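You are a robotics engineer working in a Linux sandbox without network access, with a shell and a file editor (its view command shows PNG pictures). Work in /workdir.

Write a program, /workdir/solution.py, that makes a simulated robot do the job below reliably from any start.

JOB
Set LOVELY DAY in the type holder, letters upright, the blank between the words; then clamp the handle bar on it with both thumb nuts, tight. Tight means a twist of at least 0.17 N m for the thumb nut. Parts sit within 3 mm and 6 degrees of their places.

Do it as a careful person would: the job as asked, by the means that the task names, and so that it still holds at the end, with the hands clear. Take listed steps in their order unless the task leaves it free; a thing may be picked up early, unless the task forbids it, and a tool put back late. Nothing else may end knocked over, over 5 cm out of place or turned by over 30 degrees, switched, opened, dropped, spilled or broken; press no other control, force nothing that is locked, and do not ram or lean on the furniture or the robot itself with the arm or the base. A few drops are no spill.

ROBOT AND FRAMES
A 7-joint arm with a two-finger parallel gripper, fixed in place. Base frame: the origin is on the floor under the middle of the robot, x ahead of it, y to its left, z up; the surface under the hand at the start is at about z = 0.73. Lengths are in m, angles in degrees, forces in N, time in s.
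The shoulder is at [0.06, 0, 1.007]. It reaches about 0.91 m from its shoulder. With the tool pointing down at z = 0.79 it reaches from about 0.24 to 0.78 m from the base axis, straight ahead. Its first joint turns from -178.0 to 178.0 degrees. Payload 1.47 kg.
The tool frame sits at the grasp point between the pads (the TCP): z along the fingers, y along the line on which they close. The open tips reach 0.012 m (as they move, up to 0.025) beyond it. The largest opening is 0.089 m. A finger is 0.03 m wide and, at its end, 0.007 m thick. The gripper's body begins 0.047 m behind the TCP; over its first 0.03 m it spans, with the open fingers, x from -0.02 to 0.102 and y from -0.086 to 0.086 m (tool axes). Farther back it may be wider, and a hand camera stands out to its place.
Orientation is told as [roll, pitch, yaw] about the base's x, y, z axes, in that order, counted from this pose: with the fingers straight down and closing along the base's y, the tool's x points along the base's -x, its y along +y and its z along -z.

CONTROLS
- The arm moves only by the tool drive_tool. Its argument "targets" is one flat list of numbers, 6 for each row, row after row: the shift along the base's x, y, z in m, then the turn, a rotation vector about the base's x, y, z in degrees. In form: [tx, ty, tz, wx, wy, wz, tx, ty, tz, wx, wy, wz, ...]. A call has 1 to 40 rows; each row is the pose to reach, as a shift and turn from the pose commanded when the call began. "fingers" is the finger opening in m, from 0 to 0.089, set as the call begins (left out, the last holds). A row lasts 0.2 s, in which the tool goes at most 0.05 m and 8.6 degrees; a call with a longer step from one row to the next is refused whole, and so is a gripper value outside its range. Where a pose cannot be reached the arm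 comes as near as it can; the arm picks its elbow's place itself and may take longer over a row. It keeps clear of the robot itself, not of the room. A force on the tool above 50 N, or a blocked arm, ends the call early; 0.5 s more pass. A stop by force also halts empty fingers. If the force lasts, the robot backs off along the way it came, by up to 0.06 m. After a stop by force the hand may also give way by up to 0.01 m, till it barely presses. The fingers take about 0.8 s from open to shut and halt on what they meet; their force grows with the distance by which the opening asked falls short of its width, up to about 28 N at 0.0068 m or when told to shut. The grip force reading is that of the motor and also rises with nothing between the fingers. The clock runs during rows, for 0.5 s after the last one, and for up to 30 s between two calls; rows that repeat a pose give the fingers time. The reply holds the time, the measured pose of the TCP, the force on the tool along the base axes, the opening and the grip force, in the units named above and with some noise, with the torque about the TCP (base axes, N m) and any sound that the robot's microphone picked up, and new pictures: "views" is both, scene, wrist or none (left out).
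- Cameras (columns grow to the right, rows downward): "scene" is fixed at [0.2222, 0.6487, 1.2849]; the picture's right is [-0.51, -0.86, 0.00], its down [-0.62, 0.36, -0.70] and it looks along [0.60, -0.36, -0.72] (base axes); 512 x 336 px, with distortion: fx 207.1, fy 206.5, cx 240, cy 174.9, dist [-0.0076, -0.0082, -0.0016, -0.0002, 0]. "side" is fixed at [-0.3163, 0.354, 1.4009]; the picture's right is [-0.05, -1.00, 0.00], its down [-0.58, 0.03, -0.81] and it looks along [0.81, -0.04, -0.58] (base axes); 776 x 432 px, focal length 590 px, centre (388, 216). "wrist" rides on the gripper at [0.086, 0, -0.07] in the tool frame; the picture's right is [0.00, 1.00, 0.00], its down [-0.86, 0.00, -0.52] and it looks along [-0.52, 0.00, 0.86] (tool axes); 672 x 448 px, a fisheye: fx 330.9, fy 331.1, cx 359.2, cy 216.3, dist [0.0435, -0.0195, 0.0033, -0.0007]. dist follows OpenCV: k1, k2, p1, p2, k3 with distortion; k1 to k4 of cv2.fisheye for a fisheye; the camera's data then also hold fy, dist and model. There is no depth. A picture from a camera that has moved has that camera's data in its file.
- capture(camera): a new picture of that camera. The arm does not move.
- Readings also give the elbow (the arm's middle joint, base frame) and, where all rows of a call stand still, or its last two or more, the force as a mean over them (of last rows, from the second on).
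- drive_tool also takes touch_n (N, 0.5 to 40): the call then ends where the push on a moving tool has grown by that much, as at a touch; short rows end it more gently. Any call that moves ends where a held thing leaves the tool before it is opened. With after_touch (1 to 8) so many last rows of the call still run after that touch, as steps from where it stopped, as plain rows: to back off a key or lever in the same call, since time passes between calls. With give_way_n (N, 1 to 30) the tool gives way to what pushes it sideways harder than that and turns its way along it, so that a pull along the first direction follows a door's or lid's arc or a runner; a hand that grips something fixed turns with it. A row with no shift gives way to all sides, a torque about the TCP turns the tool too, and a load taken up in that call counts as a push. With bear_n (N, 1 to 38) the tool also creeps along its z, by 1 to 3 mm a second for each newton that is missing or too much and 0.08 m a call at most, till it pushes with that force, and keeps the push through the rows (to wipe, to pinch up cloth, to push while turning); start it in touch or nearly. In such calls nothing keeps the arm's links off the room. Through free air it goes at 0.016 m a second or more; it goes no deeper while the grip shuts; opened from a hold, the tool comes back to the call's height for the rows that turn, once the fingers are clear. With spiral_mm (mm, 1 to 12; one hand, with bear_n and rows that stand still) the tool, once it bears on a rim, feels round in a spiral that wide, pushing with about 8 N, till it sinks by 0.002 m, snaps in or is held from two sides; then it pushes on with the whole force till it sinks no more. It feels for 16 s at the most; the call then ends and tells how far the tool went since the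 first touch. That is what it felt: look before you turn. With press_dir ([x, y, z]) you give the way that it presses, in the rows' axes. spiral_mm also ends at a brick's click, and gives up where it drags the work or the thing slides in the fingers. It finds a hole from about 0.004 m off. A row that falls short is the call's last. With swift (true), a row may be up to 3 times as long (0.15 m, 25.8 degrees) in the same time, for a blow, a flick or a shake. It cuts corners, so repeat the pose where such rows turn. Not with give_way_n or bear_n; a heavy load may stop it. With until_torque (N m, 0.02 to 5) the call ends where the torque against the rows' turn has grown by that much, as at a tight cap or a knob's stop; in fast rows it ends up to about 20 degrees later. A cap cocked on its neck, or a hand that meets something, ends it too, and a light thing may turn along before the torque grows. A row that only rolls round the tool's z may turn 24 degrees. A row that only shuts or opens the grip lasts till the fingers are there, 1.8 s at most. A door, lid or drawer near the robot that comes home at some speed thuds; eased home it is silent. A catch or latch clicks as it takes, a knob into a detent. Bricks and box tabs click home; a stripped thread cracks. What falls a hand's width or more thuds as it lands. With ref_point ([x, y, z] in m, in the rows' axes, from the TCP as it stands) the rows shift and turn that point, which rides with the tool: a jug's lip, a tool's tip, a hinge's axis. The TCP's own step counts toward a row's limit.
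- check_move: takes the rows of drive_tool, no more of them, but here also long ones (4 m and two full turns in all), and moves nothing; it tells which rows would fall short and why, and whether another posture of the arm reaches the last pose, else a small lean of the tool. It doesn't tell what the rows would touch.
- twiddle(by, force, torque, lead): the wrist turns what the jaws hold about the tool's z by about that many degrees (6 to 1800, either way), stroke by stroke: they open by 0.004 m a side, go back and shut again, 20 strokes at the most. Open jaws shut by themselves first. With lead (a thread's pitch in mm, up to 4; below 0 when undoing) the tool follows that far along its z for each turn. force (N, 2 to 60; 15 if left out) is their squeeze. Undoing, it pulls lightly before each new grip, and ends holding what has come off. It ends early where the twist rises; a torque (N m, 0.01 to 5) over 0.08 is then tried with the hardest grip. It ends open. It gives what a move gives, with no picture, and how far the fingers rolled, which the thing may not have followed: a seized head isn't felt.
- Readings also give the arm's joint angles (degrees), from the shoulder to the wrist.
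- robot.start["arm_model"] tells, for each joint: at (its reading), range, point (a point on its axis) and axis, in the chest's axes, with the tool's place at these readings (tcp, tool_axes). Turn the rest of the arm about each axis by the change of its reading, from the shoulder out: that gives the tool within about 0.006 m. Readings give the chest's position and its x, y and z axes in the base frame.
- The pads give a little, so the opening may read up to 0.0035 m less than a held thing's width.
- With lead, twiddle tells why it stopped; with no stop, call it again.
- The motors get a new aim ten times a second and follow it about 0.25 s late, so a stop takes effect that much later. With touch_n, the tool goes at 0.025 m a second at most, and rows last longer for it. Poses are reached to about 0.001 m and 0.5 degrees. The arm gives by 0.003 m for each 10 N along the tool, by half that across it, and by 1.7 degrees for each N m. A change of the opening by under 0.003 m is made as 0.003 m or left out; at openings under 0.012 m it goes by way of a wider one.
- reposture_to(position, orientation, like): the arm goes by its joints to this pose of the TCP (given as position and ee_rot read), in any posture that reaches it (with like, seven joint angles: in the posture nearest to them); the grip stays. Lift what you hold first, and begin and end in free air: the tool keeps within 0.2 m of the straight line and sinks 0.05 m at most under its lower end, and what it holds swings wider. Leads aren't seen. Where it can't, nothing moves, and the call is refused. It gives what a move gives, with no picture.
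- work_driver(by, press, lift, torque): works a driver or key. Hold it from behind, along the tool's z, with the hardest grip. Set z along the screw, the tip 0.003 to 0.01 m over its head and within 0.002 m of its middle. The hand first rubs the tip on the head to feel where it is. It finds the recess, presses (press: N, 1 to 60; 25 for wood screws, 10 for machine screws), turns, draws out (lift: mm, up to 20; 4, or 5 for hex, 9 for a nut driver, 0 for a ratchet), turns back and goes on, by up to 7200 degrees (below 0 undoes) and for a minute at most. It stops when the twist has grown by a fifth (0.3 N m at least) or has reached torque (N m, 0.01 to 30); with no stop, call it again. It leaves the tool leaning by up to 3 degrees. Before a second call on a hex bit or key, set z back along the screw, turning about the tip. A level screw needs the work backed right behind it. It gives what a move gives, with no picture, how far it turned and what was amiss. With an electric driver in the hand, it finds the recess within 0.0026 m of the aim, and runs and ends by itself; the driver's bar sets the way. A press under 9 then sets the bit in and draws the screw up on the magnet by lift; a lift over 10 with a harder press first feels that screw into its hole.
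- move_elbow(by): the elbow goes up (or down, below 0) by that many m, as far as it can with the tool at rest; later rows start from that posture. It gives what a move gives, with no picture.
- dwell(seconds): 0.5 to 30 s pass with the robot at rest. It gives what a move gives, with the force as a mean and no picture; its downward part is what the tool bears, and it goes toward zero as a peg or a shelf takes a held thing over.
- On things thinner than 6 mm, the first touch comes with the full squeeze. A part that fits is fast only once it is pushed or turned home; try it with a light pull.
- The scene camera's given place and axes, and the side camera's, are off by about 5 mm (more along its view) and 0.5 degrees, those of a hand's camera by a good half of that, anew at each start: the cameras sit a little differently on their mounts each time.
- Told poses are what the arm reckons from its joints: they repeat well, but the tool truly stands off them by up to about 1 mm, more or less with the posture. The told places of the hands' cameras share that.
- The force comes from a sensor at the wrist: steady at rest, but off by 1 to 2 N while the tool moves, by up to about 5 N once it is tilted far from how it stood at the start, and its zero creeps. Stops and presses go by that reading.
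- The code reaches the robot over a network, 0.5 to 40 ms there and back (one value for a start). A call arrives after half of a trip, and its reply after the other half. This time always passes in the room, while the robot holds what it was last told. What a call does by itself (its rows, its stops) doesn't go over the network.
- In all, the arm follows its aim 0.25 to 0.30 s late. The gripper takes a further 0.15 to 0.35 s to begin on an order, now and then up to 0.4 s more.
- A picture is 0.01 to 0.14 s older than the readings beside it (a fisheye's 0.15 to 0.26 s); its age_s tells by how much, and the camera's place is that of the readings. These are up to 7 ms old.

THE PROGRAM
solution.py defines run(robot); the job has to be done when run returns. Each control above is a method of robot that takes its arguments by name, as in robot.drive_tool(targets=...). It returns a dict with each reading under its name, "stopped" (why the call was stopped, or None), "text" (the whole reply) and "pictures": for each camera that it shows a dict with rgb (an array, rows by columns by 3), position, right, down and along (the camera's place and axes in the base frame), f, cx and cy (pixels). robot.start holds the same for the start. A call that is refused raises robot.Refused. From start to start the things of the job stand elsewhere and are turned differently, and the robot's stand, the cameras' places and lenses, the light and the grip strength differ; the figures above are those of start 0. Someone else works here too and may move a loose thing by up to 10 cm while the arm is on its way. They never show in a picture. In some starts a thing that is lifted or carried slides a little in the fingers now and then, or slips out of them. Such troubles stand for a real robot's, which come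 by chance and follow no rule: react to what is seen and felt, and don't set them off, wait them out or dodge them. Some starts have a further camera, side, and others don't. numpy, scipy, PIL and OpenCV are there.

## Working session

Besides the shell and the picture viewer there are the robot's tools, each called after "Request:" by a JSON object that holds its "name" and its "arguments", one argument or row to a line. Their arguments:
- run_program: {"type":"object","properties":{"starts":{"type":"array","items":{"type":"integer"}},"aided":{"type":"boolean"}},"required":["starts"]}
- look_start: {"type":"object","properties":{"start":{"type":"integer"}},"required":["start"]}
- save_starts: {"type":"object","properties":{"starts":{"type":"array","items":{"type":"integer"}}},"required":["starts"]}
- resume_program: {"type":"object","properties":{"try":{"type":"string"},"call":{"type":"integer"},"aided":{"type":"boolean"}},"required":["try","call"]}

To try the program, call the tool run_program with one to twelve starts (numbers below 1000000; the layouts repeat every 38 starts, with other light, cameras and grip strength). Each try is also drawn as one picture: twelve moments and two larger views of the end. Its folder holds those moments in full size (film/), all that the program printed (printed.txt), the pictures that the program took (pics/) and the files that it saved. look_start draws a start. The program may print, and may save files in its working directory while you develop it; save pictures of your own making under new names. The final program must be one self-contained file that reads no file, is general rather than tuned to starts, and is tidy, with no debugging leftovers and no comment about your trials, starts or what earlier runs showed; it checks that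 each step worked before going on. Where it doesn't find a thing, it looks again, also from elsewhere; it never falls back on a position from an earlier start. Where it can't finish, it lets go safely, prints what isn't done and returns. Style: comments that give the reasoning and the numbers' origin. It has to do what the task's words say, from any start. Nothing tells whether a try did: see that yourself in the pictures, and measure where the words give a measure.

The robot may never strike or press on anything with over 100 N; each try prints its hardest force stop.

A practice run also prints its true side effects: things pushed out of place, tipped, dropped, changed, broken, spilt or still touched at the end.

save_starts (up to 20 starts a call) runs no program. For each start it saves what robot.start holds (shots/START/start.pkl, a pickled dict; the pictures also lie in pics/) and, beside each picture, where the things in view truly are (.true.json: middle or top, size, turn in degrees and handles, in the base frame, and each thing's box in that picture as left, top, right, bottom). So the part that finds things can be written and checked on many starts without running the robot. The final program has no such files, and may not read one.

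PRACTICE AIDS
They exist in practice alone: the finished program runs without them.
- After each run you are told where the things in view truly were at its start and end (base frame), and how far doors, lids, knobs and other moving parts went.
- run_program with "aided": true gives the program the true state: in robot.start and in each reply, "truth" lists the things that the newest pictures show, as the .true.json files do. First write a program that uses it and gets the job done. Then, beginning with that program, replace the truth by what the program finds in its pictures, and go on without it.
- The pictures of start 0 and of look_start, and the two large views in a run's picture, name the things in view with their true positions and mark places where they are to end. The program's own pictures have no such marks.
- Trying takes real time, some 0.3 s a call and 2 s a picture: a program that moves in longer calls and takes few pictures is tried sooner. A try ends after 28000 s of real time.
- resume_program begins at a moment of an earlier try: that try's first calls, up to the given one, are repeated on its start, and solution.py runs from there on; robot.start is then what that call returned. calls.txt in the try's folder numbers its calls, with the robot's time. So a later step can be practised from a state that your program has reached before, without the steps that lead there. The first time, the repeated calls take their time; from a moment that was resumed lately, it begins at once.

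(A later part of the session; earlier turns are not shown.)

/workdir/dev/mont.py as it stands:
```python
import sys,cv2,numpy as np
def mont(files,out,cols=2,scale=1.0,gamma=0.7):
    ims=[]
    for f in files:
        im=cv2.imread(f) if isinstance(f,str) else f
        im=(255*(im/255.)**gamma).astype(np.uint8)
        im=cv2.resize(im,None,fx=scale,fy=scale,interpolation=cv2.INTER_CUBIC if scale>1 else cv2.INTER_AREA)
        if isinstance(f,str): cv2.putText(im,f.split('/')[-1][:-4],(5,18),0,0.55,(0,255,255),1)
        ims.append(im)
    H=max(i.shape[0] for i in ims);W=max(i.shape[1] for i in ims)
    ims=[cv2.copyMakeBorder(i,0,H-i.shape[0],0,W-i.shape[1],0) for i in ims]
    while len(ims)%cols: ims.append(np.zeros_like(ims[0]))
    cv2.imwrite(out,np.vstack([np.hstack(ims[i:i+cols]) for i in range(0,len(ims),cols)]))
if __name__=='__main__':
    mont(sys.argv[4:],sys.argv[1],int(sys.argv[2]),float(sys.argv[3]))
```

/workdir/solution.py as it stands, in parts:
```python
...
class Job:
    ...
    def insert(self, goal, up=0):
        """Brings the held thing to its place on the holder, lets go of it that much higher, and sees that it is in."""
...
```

Request:
{"name": "run_program", "arguments": {
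  "starts": [312,313,314,315,316,317,318,319,320,321,322,323]
}}

```text
start 312: the program ran to its end; ended at 888 s after 564 calls; force stops 0; side effects: none; picture: runs/075_start312/film.png
truly, at the start (base frame, m): type holder middle [0.238, 0.374, 0.756], turned 133.0 degrees; letter block middle [0.516, 0.22, 0.747], turned -178.0 degrees; letter block middle [0.329, 0.672, 0.747], turned -158.0 degrees; letter block middle [0.447, 0.142, 0.747], turned -156.0 degrees; blank block middle [0.212, 0.576, 0.745], turned -1.0 degrees; letter block middle [0.416, 0.363, 0.747], turned 87.0 degrees; letter block middle [0.17, 0.555, 0.747], turned 49.0 degrees; letter block middle [0.442, 0.309, 0.747], turned -118.0 degrees; letter block middle [0.42, 0.187, 0.747], turned 81.0 degrees; letter block middle [0.437, 0.459, 0.747], turned 178.0 degrees; letter block middle [0.552, 0.507, 0.747], turned -110.0 degrees; handle bar middle [0.593, 0.391, 0.757], turned -42.0 degrees; thumb nut middle [0.537, 0.069, 0.738], turned 9.0 degrees; thumb nut middle [0.61, 0.455, 0.738], turned -106.0 degrees; nut block middle [0.638, 0.161, 0.741], turned -45.0 degrees
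truly, at the end (base frame, m): type holder middle [0.238, 0.373, 0.756], turned 133.0 degrees; letter block middle [0.286, 0.322, 0.748], turned -47.0 degrees; letter block middle [0.299, 0.307, 0.748], turned -48.0 degrees; letter block middle [0.217, 0.395, 0.748], turned -47.0 degrees; blank block middle [0.258, 0.351, 0.749], turned 133.0 degrees; letter block middle [0.177, 0.439, 0.748], turned -48.0 degrees; letter block middle [0.272, 0.336, 0.748], turned -47.0 degrees; letter block middle [0.19, 0.425, 0.748], turned -47.0 degrees; letter block middle [0.245, 0.366, 0.748], turned -47.0 degrees; letter block middle [0.204, 0.41, 0.748], turned -48.0 degrees; letter block middle [0.231, 0.38, 0.748], turned -47.0 degrees; handle bar middle [0.239, 0.373, 0.792], turned 132.0 degrees; thumb nut middle [0.158, 0.46, 0.781], turned -20.0 degrees; thumb nut middle [0.318, 0.286, 0.781], turned -36.0 degrees; type rest middle [0.302, 0.497, 0.739], turned -45.0 degrees
truly, parts that move: light switch rocker turns from -7 (shut) to 7 (open) degrees: 7 at the start, 7 to 7 on the way, 7 at the end
Done: the type is set and clamped.

start 313: the program ran to its end; ended at 843 s after 551 calls; force stops 0; side effects: none; picture: runs/075_start313/film.png
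truly, at the start (base frame, m): type holder middle [0.374, 0.36, 0.756], turned 45.0 degrees; letter block middle [0.421, 0.576, 0.747], turned 25.0 degrees; letter block middle [0.254, 0.32, 0.747], turned 166.0 degrees; letter block middle [0.533, 0.52, 0.747], turned -4.0 degrees; blank block middle [0.191, 0.408, 0.745], turned -92.0 degrees; letter block middle [0.512, 0.453, 0.747], turned 176.0 degrees; letter block middle [0.501, 0.299, 0.747], turned -42.0 degrees; letter block middle [0.393, 0.617, 0.747], turned -41.0 degrees; letter block middle [0.132, 0.572, 0.747], turned 118.0 degrees; letter block middle [0.555, 0.294, 0.747], turned 177.0 degrees; letter block middle [0.28, 0.361, 0.747], turned 162.0 degrees; handle bar middle [0.655, 0.309, 0.757], turned -41.0 degrees; thumb nut middle [0.532, 0.127, 0.75], turned -70.0 degrees; thumb nut middle [0.559, 0.228, 0.738], turned -71.0 degrees; nut block middle [0.58, 0.157, 0.741], turned -40.0 degrees; type rest middle [0.267, 0.532, 0.739], turned -45.0 degrees
truly, at the end (base frame, m): type holder middle [0.375, 0.358, 0.756], turned 45.0 degrees; letter block middle [0.326, 0.309, 0.748], turned -135.0 degrees; letter block middle [0.312, 0.295, 0.748], turned -135.0 degrees; letter block middle [0.397, 0.379, 0.748], turned -135.0 degrees; blank block middle [0.354, 0.337, 0.749], turned -135.0 degrees; letter block middle [0.382, 0.365, 0.748], turned -135.0 degrees; letter block middle [0.34, 0.323, 0.748], turned -135.0 degrees; letter block middle [0.425, 0.408, 0.748], turned -135.0 degrees; letter block middle [0.368, 0.351, 0.748], turned -136.0 degrees; letter block middle [0.411, 0.393, 0.748], turned -135.0 degrees; letter block middle [0.439, 0.421, 0.748], turned -135.0 degrees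; handle bar middle [0.376, 0.358, 0.792], turned -135.0 degrees; thumb nut middle [0.292, 0.275, 0.781], turned -90.0 degrees; thumb nut middle [0.459, 0.442, 0.781], turned 168.0 degrees; type rest middle [0.267, 0.532, 0.739], turned -45.0 degrees; nut block middle [0.58, 0.157, 0.741], turned -40.0 degrees
truly, parts that move: light switch rocker turns from -7 (shut) to 7 (open) degrees: 7 at the start, 7 to 7 on the way, 7 at the end
Done: the type is set and clamped.

start 314: the program ran to its end; ended at 934 s after 602 calls; force stops 0; side effects: none; picture: runs/075_start314/film.png
truly, at the start (base frame, m): type holder middle [0.487, 0.305, 0.756], turned -94.0 degrees; letter block middle [0.212, 0.622, 0.747], turned -135.0 degrees; letter block middle [0.282, 0.4, 0.747], turned 122.0 degrees; letter block middle [0.178, 0.463, 0.747], turned -74.0 degrees; blank block middle [0.424, 0.647, 0.745], turned -61.0 degrees; letter block middle [0.242, 0.415, 0.747], turned 160.0 degrees; letter block middle [0.229, 0.583, 0.747], turned -106.0 degrees; letter block middle [0.289, 0.353, 0.747], turned 147.0 degrees; letter block middle [0.642, 0.483, 0.747], turned -25.0 degrees; letter block middle [0.471, 0.62, 0.747], turned 88.0 degrees; letter block middle [0.582, 0.496, 0.747], turned -131.0 degrees; handle bar middle [0.673, 0.351, 0.757], turned 134.0 degrees; thumb nut middle [0.582, 0.129, 0.738], turned -1.0 degrees; thumb nut middle [0.676, 0.214, 0.742], turned -164.0 degrees; short trunk card middle [-0.209, 0.735, 0.823], turned -45.0 degrees; tall trunk card middle [-0.16, 0.784, 0.843], turned -45.0 degrees
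truly, at the end (base frame, m): type holder middle [0.485, 0.305, 0.756], turned -94.0 degrees; letter block middle [0.479, 0.236, 0.748], turned -94.0 degrees; letter block middle [0.484, 0.296, 0.748], turned -94.0 degrees; letter block middle [0.487, 0.335, 0.748], turned -94.0 degrees; blank block middle [0.483, 0.276, 0.749], turned -94.0 degrees; letter block middle [0.491, 0.395, 0.748], turned -95.0 degrees; letter block middle [0.481, 0.256, 0.748], turned -95.0 degrees; letter block middle [0.49, 0.375, 0.748], turned -94.0 degrees; letter block middle [0.478, 0.216, 0.748], turned -94.0 degrees; letter block middle [0.488, 0.355, 0.748], turned -94.0 degrees; letter block middle [0.485, 0.315, 0.748], turned -94.0 degrees; handle bar middle [0.485, 0.305, 0.792], turned -94.0 degrees; thumb nut middle [0.494, 0.423, 0.781], turned -58.0 degrees; thumb nut middle [0.476, 0.187, 0.781], turned 2.0 degrees; type rest middle [0.338, 0.532, 0.739], turned -45.0 degrees; nut block middle [0.688, 0.174, 0.741], turned -77.0 degrees
Done: the type is set and clamped.

start 315: the program ran to its end; ended at 924 s after 613 calls; force stops 0; side effects: none; picture: runs/075_start315/film.png
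truly, at the start (base frame, m): type holder middle [0.469, 0.233, 0.756], turned -49.0 degrees; letter block middle [0.437, 0.365, 0.747], turned 85.0 degrees; letter block middle [0.165, 0.337, 0.747], turned -22.0 degrees; letter block middle [0.491, 0.298, 0.747], turned 126.0 degrees; blank block middle [0.288, 0.265, 0.745], turned 152.0 degrees; letter block middle [0.376, 0.549, 0.747], turned -89.0 degrees; letter block middle [0.404, 0.177, 0.747], turned 171.0 degrees; letter block middle [0.337, 0.272, 0.747], turned 137.0 degrees; letter block middle [0.418, 0.526, 0.747], turned 40.0 degrees; letter block middle [0.467, 0.516, 0.747], turned 37.0 degrees; letter block middle [0.532, 0.28, 0.747], turned 40.0 degrees; handle bar middle [0.576, 0.374, 0.757], turned -24.0 degrees; thumb nut middle [0.561, 0.0, 0.738], turned 146.0 degrees; thumb nut middle [0.67, 0.063, 0.738], turned 130.0 degrees; type rest middle [0.302, 0.426, 0.739], turned -45.0 degrees; nut block middle [0.699, 0.117, 0.741], turned -69.0 degrees
truly, at the end (base frame, m): type holder middle [0.468, 0.231, 0.756], turned -49.0 degrees; letter block middle [0.514, 0.178, 0.748], turned -50.0 degrees; letter block middle [0.475, 0.224, 0.748], turned -49.0 degrees; letter block middle [0.449, 0.254, 0.748], turned -49.0 degrees; blank block middle [0.488, 0.209, 0.749], turned 131.0 degrees; letter block middle [0.462, 0.239, 0.748], turned -49.0 degrees; letter block middle [0.501, 0.193, 0.748], turned -49.0 degrees; letter block middle [0.423, 0.284, 0.748], turned -49.0 degrees; letter block middle [0.527, 0.163, 0.748], turned -49.0 degrees; letter block middle [0.436, 0.269, 0.748], turned -49.0 degrees; letter block middle [0.41, 0.299, 0.748], turned -49.0 degrees; handle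 bar middle [0.469, 0.232, 0.792], turned 131.0 degrees; thumb nut middle [0.391, 0.321, 0.781], turned 70.0 degrees; thumb nut middle [0.546, 0.142, 0.781], turned -135.0 degrees; type rest middle [0.302, 0.426, 0.739], turned -45.0 degrees; nut block middle [0.699, 0.117, 0.741], turned -69.0 degrees
Done: the type is set and clamped.

start 316: the program ran to its end; ended at 1231 s after 792 calls; force stops 0; side effects: none; picture: runs/075_start316/film.png
truly, at the start (base frame, m): type holder middle [0.473, 0.344, 0.756], turned 132.0 degrees; letter block middle [0.561, 0.401, 0.747], turned 138.0 degrees; letter block middle [0.493, 0.212, 0.747], turned 63.0 degrees; letter block middle [0.208, 0.571, 0.747], turned 33.0 degrees; blank block middle [0.436, 0.535, 0.745], turned 166.0 degrees; letter block middle [0.629, 0.389, 0.747], turned -62.0 degrees; letter block middle [0.526, 0.451, 0.747], turned -132.0 degrees; letter block middle [0.344, 0.632, 0.747], turned -118.0 degrees; letter block middle [0.14, 0.472, 0.747], turned 75.0 degrees; letter block middle [0.373, 0.287, 0.747], turned 43.0 degrees; letter block middle [0.607, 0.43, 0.747], turned 29.0 degrees; handle bar middle [0.742, 0.218, 0.757], turned 141.0 degrees; thumb nut middle [0.447, 0.151, 0.738], turned 35.0 degrees; thumb nut middle [0.597, 0.083, 0.738], turned 31.0 degrees; type rest middle [0.302, 0.497, 0.739], turned -45.0 degrees
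truly, at the end (base frame, m): type holder middle [0.47, 0.341, 0.756], turned 132.0 degrees; letter block middle [0.517, 0.289, 0.748], turned -48.0 degrees; letter block middle [0.477, 0.333, 0.748], turned -48.0 degrees; letter block middle [0.45, 0.363, 0.748], turned -48.0 degrees; blank block middle [0.49, 0.318, 0.749], turned -48.0 degrees; letter block middle [0.464, 0.348, 0.748], turned -48.0 degrees; letter block middle [0.504, 0.304, 0.748], turned -48.0 degrees; letter block middle [0.424, 0.393, 0.748], turned -48.0 degrees; letter block middle [0.531, 0.274, 0.748], turned -48.0 degrees; letter block middle [0.437, 0.378, 0.748], turned -49.0 degrees; letter block middle [0.41, 0.407, 0.748], turned -48.0 degrees; handle bar middle [0.471, 0.341, 0.792], turned -48.0 degrees; thumb nut middle [0.391, 0.428, 0.781], turned 32.0 degrees; thumb nut middle [0.549, 0.253, 0.781], turned 84.0 degrees; type rest middle [0.302, 0.497, 0.739], turned -45.0 degrees; nut block middle [0.638, 0.161, 0.741], turned -45.0 degrees
truly, parts that move: light switch rocker turns from -7 (shut) to 7 (open) degrees: 7 at the start, 7 to 7 on the way, 7 at the end
Mishap: the handle bar does not go over the stud.
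Mishap: the handle bar is not in the fingers.
Done: the type is set and clamped.

start 317: the program ran to its end; ended at 1327 s after 758 calls; force stops 0; side effects: none; picture: runs/075_start317/film.png
truly, at the start (base frame, m): type holder middle [0.553, 0.316, 0.756], turned -45.0 degrees; letter block middle [0.409, 0.233, 0.747], turned -16.0 degrees; letter block middle [0.277, 0.651, 0.747], turned -129.0 degrees; letter block middle [0.268, 0.392, 0.747], turned -77.0 degrees; blank block middle [0.194, 0.479, 0.745], turned -174.0 degrees; letter block middle [0.481, 0.162, 0.747], turned -157.0 degrees; letter block middle [0.489, 0.212, 0.747], turned 176.0 degrees; letter block middle [0.568, 0.126, 0.747], turned -120.0 degrees; letter block middle [0.32, 0.602, 0.74], turned -154.0 degrees; letter block middle [0.456, 0.324, 0.747], turned 9.0 degrees; letter block middle [0.244, 0.436, 0.747], turned 89.0 degrees; handle bar middle [0.552, 0.523, 0.757], turned -56.0 degrees; thumb nut middle [0.784, 0.289, 0.738], turned 120.0 degrees; thumb nut middle [0.514, 0.267, 0.738], turned 29.0 degrees
truly, at the end (base frame, m): type holder middle [0.553, 0.316, 0.756], turned -45.0 degrees; letter block middle [0.603, 0.266, 0.748], turned -45.0 degrees; letter block middle [0.617, 0.253, 0.748], turned -45.0 degrees; letter block middle [0.532, 0.337, 0.748], turned -45.0 degrees; blank block middle [0.574, 0.295, 0.749], turned -45.0 degrees; letter block middle [0.489, 0.38, 0.748], turned -45.0 degrees; letter block middle [0.589, 0.28, 0.748], turned -45.0 degrees; letter block middle [0.503, 0.365, 0.748], turned -45.0 degrees; letter block middle [0.56, 0.309, 0.748], turned -45.0 degrees; letter block middle [0.518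, 0.351, 0.748], turned -46.0 degrees; letter block middle [0.545, 0.323, 0.748], turned -45.0 degrees; handle bar middle [0.553, 0.317, 0.792], turned -45.0 degrees; thumb nut middle [0.636, 0.232, 0.781], turned -164.0 degrees; thumb nut middle [0.469, 0.399, 0.781], turned 129.0 degrees; type rest middle [0.373, 0.497, 0.739], turned -45.0 degrees; nut block middle [0.709, 0.161, 0.741], turned -45.0 degrees
truly, parts that move: light switch rocker turns from -7 (shut) to 7 (open) degrees: 7 at the start, 7 to 7 on the way, 7 at the end
Mishap: the type holder is not where it should be.
Mishap: there is no room to turn a thumb nut.
Done: the type is set and clamped.

start 318: the program ran to its end; ended at 1025 s after 655 calls; force stops 0; side effects: none; picture: runs/075_start318/film.png
truly, at the start (base frame, m): type holder middle [0.622, 0.233, 0.756], turned -51.0 degrees; letter block middle [0.444, 0.186, 0.747], turned -21.0 degrees; letter block middle [0.387, 0.229, 0.747], turned -113.0 degrees; letter block middle [0.377, 0.549, 0.747], turned -45.0 degrees; blank block middle [0.483, 0.219, 0.745], turned -95.0 degrees; letter block middle [0.497, 0.471, 0.738], turned 81.0 degrees; letter block middle [0.312, 0.446, 0.747], turned 14.0 degrees; letter block middle [0.414, 0.604, 0.747], turned 63.0 degrees; letter block middle [0.739, 0.205, 0.747], turned -143.0 degrees; letter block middle [0.606, 0.133, 0.747], turned 158.0 degrees; letter block middle [0.656, 0.438, 0.747], turned 68.0 degrees; handle bar middle [0.539, 0.475, 0.757], turned 129.0 degrees; thumb nut middle [0.469, 0.11, 0.738], turned 149.0 degrees; thumb nut middle [0.769, -0.014, 0.738], turned 110.0 degrees; type rest middle [0.432, 0.369, 0.739], turned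 -44.0 degrees
truly, at the end (base frame, m): type holder middle [0.62, 0.231, 0.756], turned -51.0 degrees; letter block middle [0.664, 0.176, 0.748], turned -52.0 degrees; letter block middle [0.626, 0.223, 0.748], turned -52.0 degrees; letter block middle [0.601, 0.254, 0.748], turned -52.0 degrees; blank block middle [0.639, 0.207, 0.749], turned -51.0 degrees; letter block middle [0.564, 0.301, 0.748], turned -51.0 degrees; letter block middle [0.651, 0.192, 0.748], turned -52.0 degrees; letter block middle [0.576, 0.285, 0.748], turned -52.0 degrees; letter block middle [0.676, 0.161, 0.748], turned -51.0 degrees; letter block middle [0.589, 0.269, 0.748], turned -51.0 degrees; letter block middle [0.614, 0.238, 0.748], turned -52.0 degrees; handle bar middle [0.62, 0.232, 0.792], turned 129.0 degrees; thumb nut middle [0.694, 0.139, 0.781], turned -180.0 degrees; thumb nut middle [0.546, 0.323, 0.781], turned -111.0 degrees; type rest middle [0.432, 0.369, 0.739], turned -44.0 degrees; nut block middle [0.744, 0.055, 0.741], turned -45.0 degrees
truly, parts that move: light switch rocker turns from -7 (shut) to 7 (open) degrees: 7 at the start, 7 to 7 on the way, 7 at the end
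Done: the type is set and clamped.

start 319: the program ran to its end; ended at 1754 s after 1013 calls; force stops 0; side effects: none; picture: runs/075_start319/film.png
truly, at the start (base frame, m): type holder middle [0.509, 0.248, 0.756], turned -45.0 degrees; letter block middle [0.205, 0.374, 0.747], turned 179.0 degrees; letter block middle [0.241, 0.413, 0.747], turned 170.0 degrees; letter block middle [0.396, 0.175, 0.747], turned 60.0 degrees; blank block middle [0.483, 0.442, 0.74], turned -136.0 degrees; letter block middle [0.274, 0.333, 0.747], turned -99.0 degrees; letter block middle [0.471, 0.412, 0.747], turned 178.0 degrees; letter block middle [0.578, 0.465, 0.747], turned -111.0 degrees; letter block middle [0.272, 0.587, 0.747], turned -9.0 degrees; letter block middle [0.694, 0.333, 0.747], turned -175.0 degrees; letter block middle [0.517, 0.353, 0.747], turned 96.0 degrees; handle bar middle [0.649, 0.3, 0.757], turned -47.0 degrees; thumb nut middle [0.53, 0.146, 0.738], turned 28.0 degrees; thumb nut middle [0.59, 0.063, 0.738], turned 84.0 degrees; nut block middle [0.674, 0.126, 0.741], turned -45.0 degrees
truly, at the end (base frame, m): type holder middle [0.508, 0.247, 0.756], turned -46.0 degrees; letter block middle [0.557, 0.196, 0.748], turned -46.0 degrees; letter block middle [0.571, 0.183, 0.748], turned -46.0 degrees; letter block middle [0.487, 0.268, 0.748], turned -46.0 degrees; blank block middle [0.53, 0.225, 0.749], turned -46.0 degrees; letter block middle [0.502, 0.254, 0.748], turned -46.0 degrees; letter block middle [0.543, 0.211, 0.748], turned -46.0 degrees; letter block middle [0.459, 0.297, 0.748], turned -45.0 degrees; letter block middle [0.515, 0.24, 0.748], turned -46.0 degrees; letter block middle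 [0.474, 0.282, 0.748], turned -46.0 degrees; letter block middle [0.446, 0.311, 0.748], turned -46.0 degrees; handle bar middle [0.508, 0.248, 0.792], turned -46.0 degrees; thumb nut middle [0.426, 0.331, 0.781], turned 101.0 degrees; thumb nut middle [0.591, 0.162, 0.781], turned -7.0 degrees; type rest middle [0.339, 0.475, 0.739], turned -49.0 degrees; nut block middle [0.674, 0.126, 0.741], turned -45.0 degrees
truly, parts that move: light switch rocker turns from -7 (shut) to 7 (open) degrees: 7 at the start, 7 to 7 on the way, 7 at the end
Mishap: the letter block is not in the fingers.
Mishap: the letter block is not in the fingers.
Mishap: the held thing left the tool.
Mishap: the arm finds no way through the air.
Mishap: the arm finds no way through the air.
Mishap: the thumb nut is not in the fingers.
Done: the type is set and clamped.

start 320: the program ran to its end; ended at 1094 s after 690 calls; force stops 0; side effects: none; picture: runs/075_start320/film.png
truly, at the start (base frame, m): type holder middle [0.359, 0.339, 0.756], turned -93.0 degrees; letter block middle [0.181, 0.429, 0.747], turned 137.0 degrees; letter block middle [0.294, 0.679, 0.747], turned -38.0 degrees; letter block middle [0.452, 0.447, 0.747], turned 156.0 degrees; blank block middle [0.417, 0.613, 0.745], turned 126.0 degrees; letter block middle [0.07, 0.504, 0.747], turned 18.0 degrees; letter block middle [0.107, 0.573, 0.747], turned -28.0 degrees; letter block middle [0.199, 0.398, 0.747], turned 137.0 degrees; letter block middle [0.525, 0.525, 0.747], turned -100.0 degrees; letter block middle [0.414, 0.491, 0.747], turned -120.0 degrees; letter block middle [0.573, 0.514, 0.747], turned -124.0 degrees; handle bar middle [0.543, 0.425, 0.757], turned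 -45.0 degrees; thumb nut middle [0.616, 0.465, 0.738], turned -34.0 degrees; thumb nut middle [0.533, 0.129, 0.738], turned -106.0 degrees; nut block middle [0.603, 0.196, 0.741], turned -45.0 degrees
truly, at the end (base frame, m): type holder middle [0.358, 0.338, 0.756], turned -94.0 degrees; letter block middle [0.353, 0.269, 0.748], turned -94.0 degrees; letter block middle [0.357, 0.329, 0.748], turned -94.0 degrees; letter block middle [0.36, 0.368, 0.748], turned -94.0 degrees; blank block middle [0.356, 0.309, 0.749], turned -94.0 degrees; letter block middle [0.364, 0.429, 0.748], turned -94.0 degrees; letter block middle [0.355, 0.289, 0.748], turned -94.0 degrees; letter block middle [0.363, 0.408, 0.748], turned -94.0 degrees; letter block middle [0.352, 0.249, 0.748], turned -94.0 degrees; letter block middle [0.361, 0.389, 0.748], turned -94.0 degrees; letter block middle [0.359, 0.348, 0.748], turned -93.0 degrees; handle bar middle [0.359, 0.338, 0.792], turned 86.0 degrees; thumb nut middle [0.35, 0.221, 0.781], turned 68.0 degrees; thumb nut middle [0.366, 0.456, 0.781], turned 107.0 degrees; type rest middle [0.267, 0.532, 0.739], turned -45.0 degrees; nut block middle [0.603, 0.196, 0.741], turned -45.0 degrees
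Mishap: the held thing left the tool.
Done: the type is set and clamped.

start 321: the program ran to its end; ended at 843 s after 537 calls; force stops 0; side effects: none; picture: runs/075_start321/film.png
truly, at the start (base frame, m): type holder middle [0.552, 0.137, 0.756], turned -172.0 degrees; letter block middle [0.261, 0.313, 0.747], turned -48.0 degrees; letter block middle [0.398, 0.216, 0.747], turned 142.0 degrees; letter block middle [0.468, 0.508, 0.747], turned 117.0 degrees; blank block middle [0.429, 0.275, 0.745], turned 45.0 degrees; letter block middle [0.343, 0.22, 0.747], turned -150.0 degrees; letter block middle [0.296, 0.545, 0.747], turned 141.0 degrees; letter block middle [0.188, 0.383, 0.747], turned 57.0 degrees; letter block middle [0.471, 0.326, 0.747], turned 108.0 degrees; letter block middle [0.317, 0.271, 0.747], turned 81.0 degrees; letter block middle [0.489, 0.258, 0.747], turned 36.0 degrees; handle bar middle [0.654, 0.332, 0.757], turned -32.0 degrees; thumb nut middle [0.771, 0.183, 0.738], turned -68.0 degrees; thumb nut middle [0.69, 0.006, 0.738], turned -22.0 degrees; type rest middle [0.373, 0.426, 0.739], turned -45.0 degrees
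truly, at the end (base frame, m): type holder middle [0.55, 0.137, 0.756], turned -172.0 degrees; letter block middle [0.619, 0.147, 0.748], turned 8.0 degrees; letter block middle [0.639, 0.15, 0.748], turned 8.0 degrees; letter block middle [0.52, 0.133, 0.748], turned 8.0 degrees; blank block middle [0.58, 0.141, 0.749], turned 8.0 degrees; letter block middle [0.54, 0.136, 0.748], turned 8.0 degrees; letter block middle [0.599, 0.144, 0.748], turned 8.0 degrees; letter block middle [0.481, 0.127, 0.748], turned 8.0 degrees; letter block middle [0.56, 0.138, 0.748], turned 8.0 degrees; letter block middle [0.501, 0.13, 0.748], turned 8.0 degrees; letter block middle [0.461, 0.124, 0.748], turned 8.0 degrees; handle bar middle [0.55, 0.138, 0.792], turned -172.0 degrees; thumb nut middle [0.667, 0.153, 0.781], turned -149.0 degrees; thumb nut middle [0.433, 0.12, 0.781], turned -35.0 degrees; nut block middle [0.709, 0.09, 0.741], turned -45.0 degrees; type rest middle [0.373, 0.426, 0.739], turned -45.0 degrees
truly, parts that move: light switch rocker turns from -7 (shut) to 7 (open) degrees: 7 at the start, 7 to 7 on the way, 7 at the end
Done: the type is set and clamped.

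start 322: the program ran to its end; ended at 1431 s after 876 calls; force stops 0; side effects: none; picture: runs/075_start322/film.png
truly, at the start (base frame, m): type holder middle [0.521, 0.223, 0.756], turned -48.0 degrees; letter block middle [0.286, 0.244, 0.747], turned -122.0 degrees; letter block middle [0.364, 0.183, 0.747], turned -15.0 degrees; letter block middle [0.215, 0.44, 0.747], turned 42.0 degrees; blank block middle [0.381, 0.232, 0.745], turned -153.0 degrees; letter block middle [0.513, 0.082, 0.747], turned -120.0 degrees; letter block middle [0.484, 0.137, 0.747], turned 139.0 degrees; letter block middle [0.614, 0.369, 0.747], turned -13.0 degrees; letter block middle [0.701, 0.243, 0.747], turned -24.0 degrees; letter block middle [0.442, 0.508, 0.747], turned 4.0 degrees; letter block middle [0.443, 0.166, 0.747], turned -162.0 degrees; handle bar middle [0.595, 0.249, 0.757], turned -46.0 degrees; thumb nut middle [0.744, 0.15, 0.738], turned -50.0 degrees; thumb nut middle [0.506, 0.016, 0.738], turned 25.0 degrees; type rest middle [0.338, 0.391, 0.739], turned -45.0 degrees
truly, at the end (base frame, m): type holder middle [0.524, 0.25, 0.756], turned -39.0 degrees; letter block middle [0.578, 0.207, 0.748], turned -39.0 degrees; letter block middle [0.531, 0.244, 0.748], turned -38.0 degrees; letter block middle [0.5, 0.269, 0.748], turned -39.0 degrees; blank block middle [0.547, 0.232, 0.749], turned 142.0 degrees; letter block middle [0.454, 0.306, 0.748], turned -39.0 degrees; letter block middle [0.563, 0.219, 0.748], turned -38.0 degrees; letter block middle [0.469, 0.294, 0.748], turned -39.0 degrees; letter block middle [0.594, 0.194, 0.748], turned -39.0 degrees; letter block middle [0.485, 0.281, 0.748], turned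 -39.0 degrees; letter block middle [0.516, 0.257, 0.748], turned -38.0 degrees; handle bar middle [0.524, 0.251, 0.792], turned -39.0 degrees; thumb nut middle [0.431, 0.324, 0.781], turned -122.0 degrees; thumb nut middle [0.616, 0.177, 0.781], turned 169.0 degrees; type rest middle [0.338, 0.391, 0.739], turned -45.0 degrees; nut block middle [0.674, 0.055, 0.741], turned -45.0 degrees
Mishap: a thumb nut is not in the fingers.
Mishap: a thumb nut is not in the fingers.
Mishap: a thumb nut is not in the fingers.
Done: the type is set and clamped.

start 323: the program ran to its end; ended at 896 s after 587 calls; force stops 0; side effects: none; picture: runs/075_start323/film.png
truly, at the start (base frame, m): type holder middle [0.539, 0.25, 0.756], turned -42.0 degrees; letter block middle [0.566, 0.441, 0.747], turned -27.0 degrees; letter block middle [0.5, 0.552, 0.747], turned -68.0 degrees; letter block middle [0.6, 0.293, 0.747], turned 17.0 degrees; blank block middle [0.257, 0.355, 0.745], turned 24.0 degrees; letter block middle [0.519, 0.387, 0.747], turned -34.0 degrees; letter block middle [0.493, 0.104, 0.747], turned -67.0 degrees; letter block middle [0.543, 0.159, 0.747], turned -53.0 degrees; letter block middle [0.645, 0.38, 0.747], turned 71.0 degrees; letter block middle [0.645, 0.271, 0.747], turned 143.0 degrees; letter block middle [0.349, 0.228, 0.747], turned 107.0 degrees; handle bar middle [0.75, 0.227, 0.757], turned 135.0 degrees; thumb nut middle [0.416, 0.234, 0.738], turned -10.0 degrees; thumb nut middle [0.568, 0.093, 0.738], turned -51.0 degrees; type rest middle [0.373, 0.426, 0.739], turned -45.0 degrees; nut block middle [0.709, 0.09, 0.741], turned -45.0 degrees
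truly, at the end (base frame, m): type holder middle [0.538, 0.248, 0.756], turned -43.0 degrees; letter block middle [0.589, 0.2, 0.748], turned -43.0 degrees; letter block middle [0.604, 0.186, 0.748], turned -44.0 degrees; letter block middle [0.516, 0.268, 0.748], turned -44.0 degrees; blank block middle [0.56, 0.227, 0.749], turned -43.0 degrees; letter block middle [0.531, 0.254, 0.748], turned -43.0 degrees; letter block middle [0.574, 0.213, 0.748], turned -43.0 degrees; letter block middle [0.487, 0.295, 0.748], turned -44.0 degrees; letter block middle [0.545, 0.241, 0.748], turned -44.0 degrees; letter block middle [0.502, 0.282, 0.748], turned -43.0 degrees; letter block middle [0.473, 0.309, 0.748], turned -43.0 degrees; handle bar middle [0.539, 0.248, 0.792], turned -43.0 degrees; thumb nut middle [0.624, 0.167, 0.781], turned 31.0 degrees; thumb nut middle [0.452, 0.329, 0.781], turned 101.0 degrees; type rest middle [0.373, 0.426, 0.739], turned -45.0 degrees; nut block middle [0.709, 0.09, 0.741], turned -45.0 degrees
truly, parts that move: light switch rocker turns from -7 (shut) to 7 (open) degrees: 7 at the start, 7 to 7 on the way, 7 at the end
Done: the type is set and clamped.
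```

```bash
cd /workdir; cmp solution.py dev/sol_075.py && echo same; python3 - <<'E'
import sys,glob,cv2; sys.path.insert(0,'dev')
from mont import mont
ims=[]
for s in range(312,324):
    im=cv2.imread('runs/075_start%d/film.png'%s)[600:,655:1265].copy()
    cv2.putText(im,str(s),(8,28),0,0.9,(0,255,255),2); ims.append(im)
mont(ims,'/tmp/m.png',3,1.0,0.8)
E
ls runs/075_start322/film; ls runs/075_start322/pics | grep wrist.png | awk -F_ '{printf "%d\n", $1}' | sort -n | tail -75 | tr '\n' ' '
```

```text
same
00_0s.png
01_40s.png
02_119s.png
03_167s.png
04_231s.png
05_355s.png
06_491s.png
07_747s.png
08_873s.png
09_1022s.png
10_1258s.png
11_1431s.png
247 254 261 266 273 280 283 288 297 306 319 324 328 339 347 351 397 441 549 626 648 650 652 654 656 659 661 663 665 667 672 676 678 680 682 687 699 719 741 744 746 748 750 753 755 757 759 761 767 771 773 775 777 782 794 810 844 847 849 851 853 856 858 860 862 864 869 872 874 876 878 884 895 907 923 
```

View /tmp/m.png

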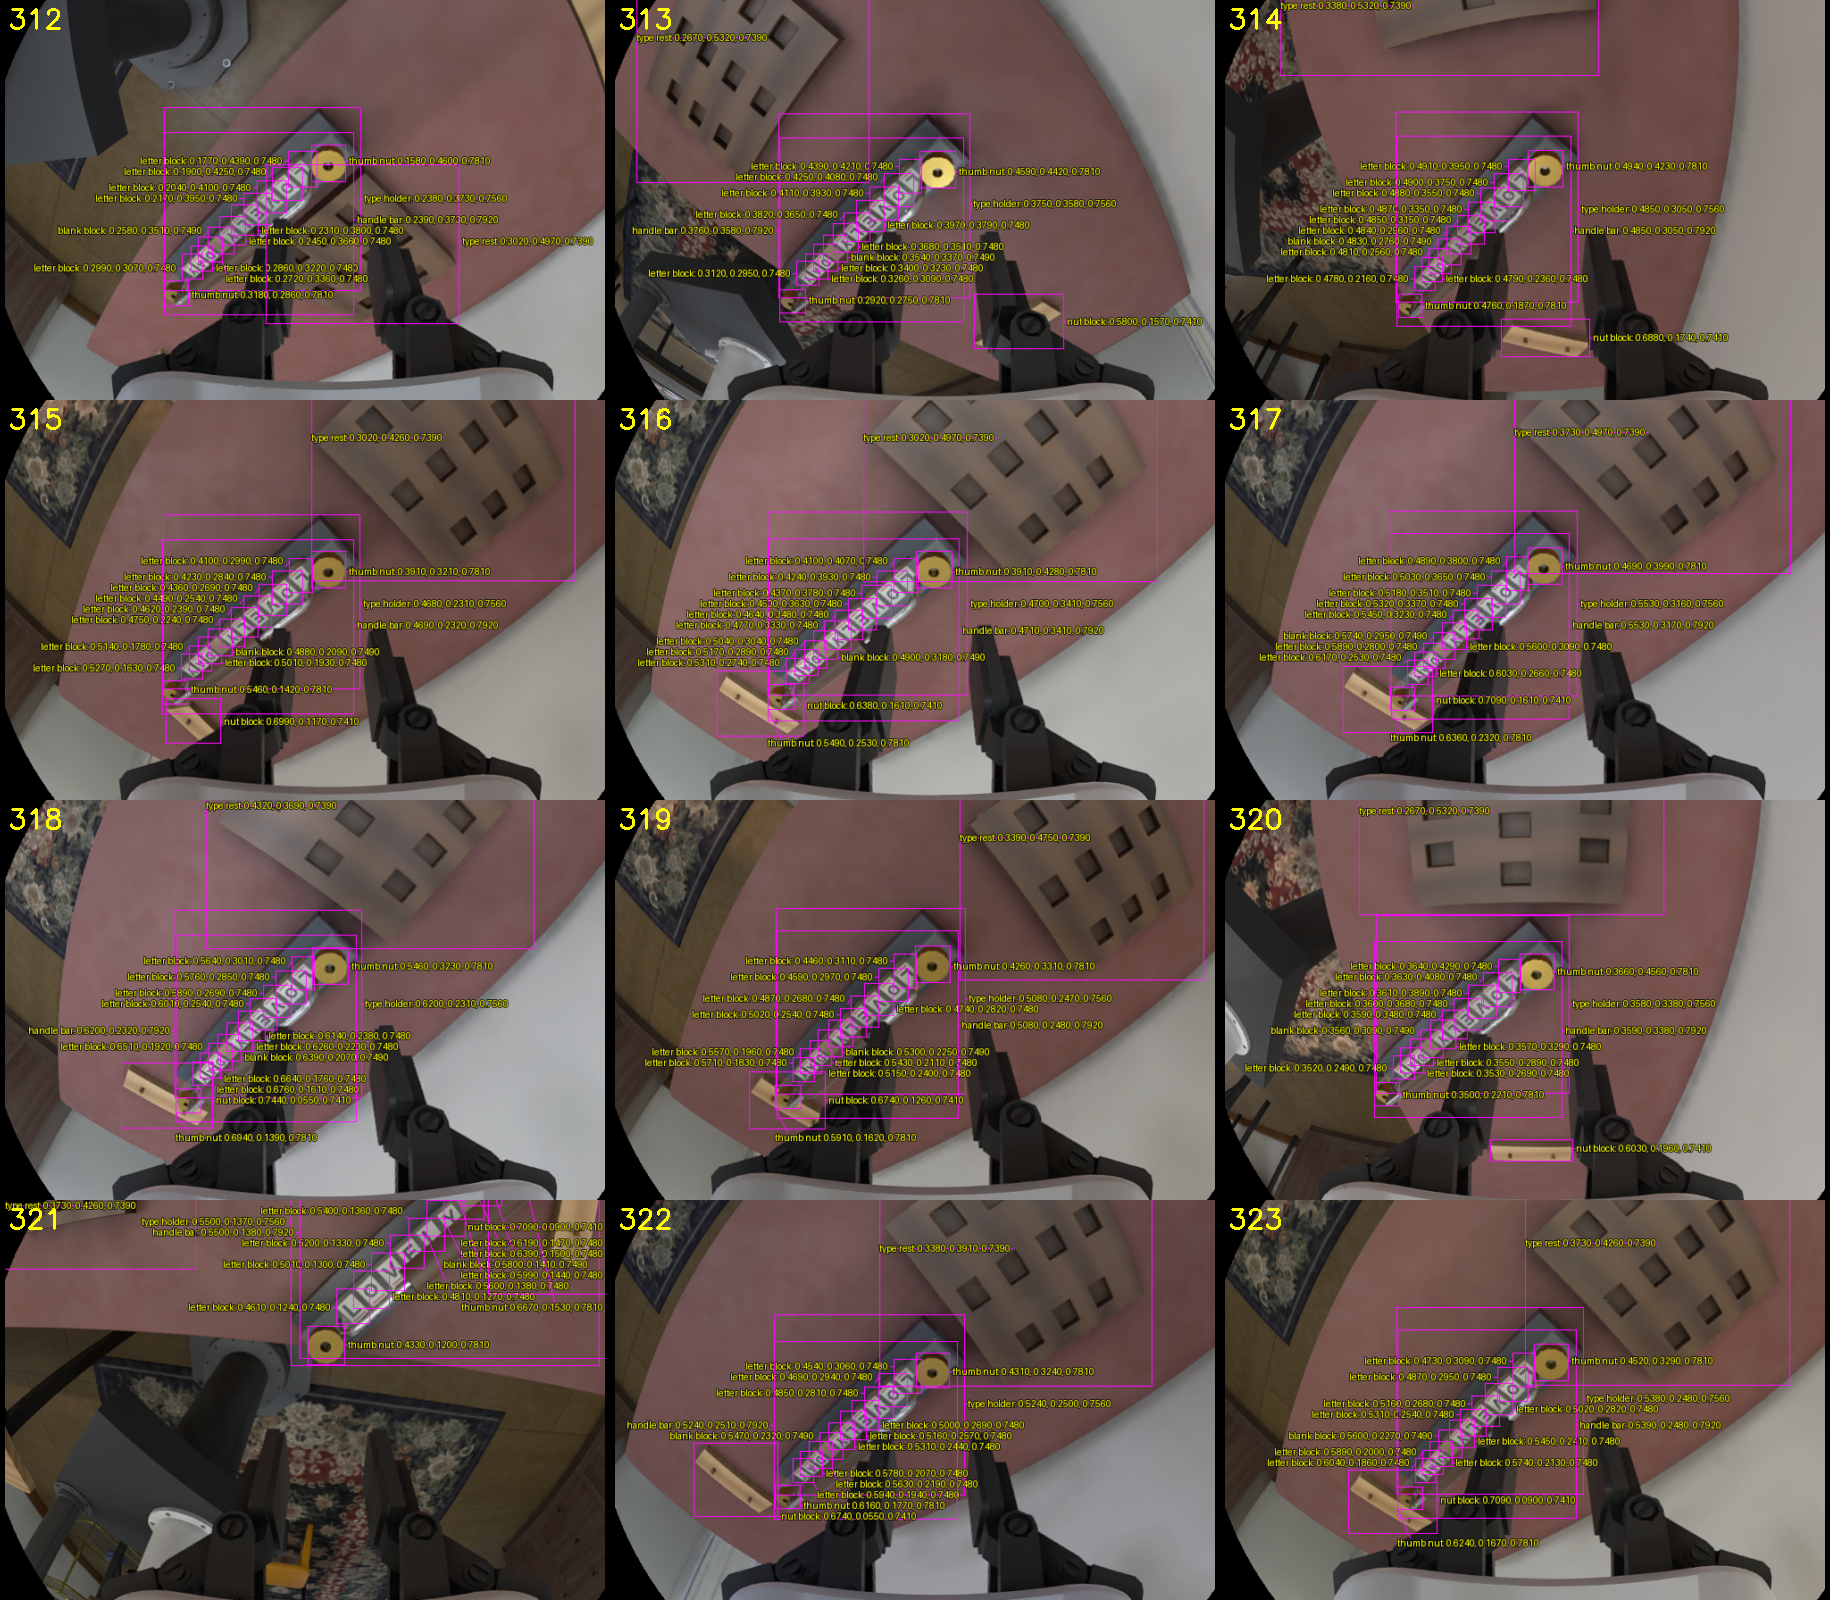

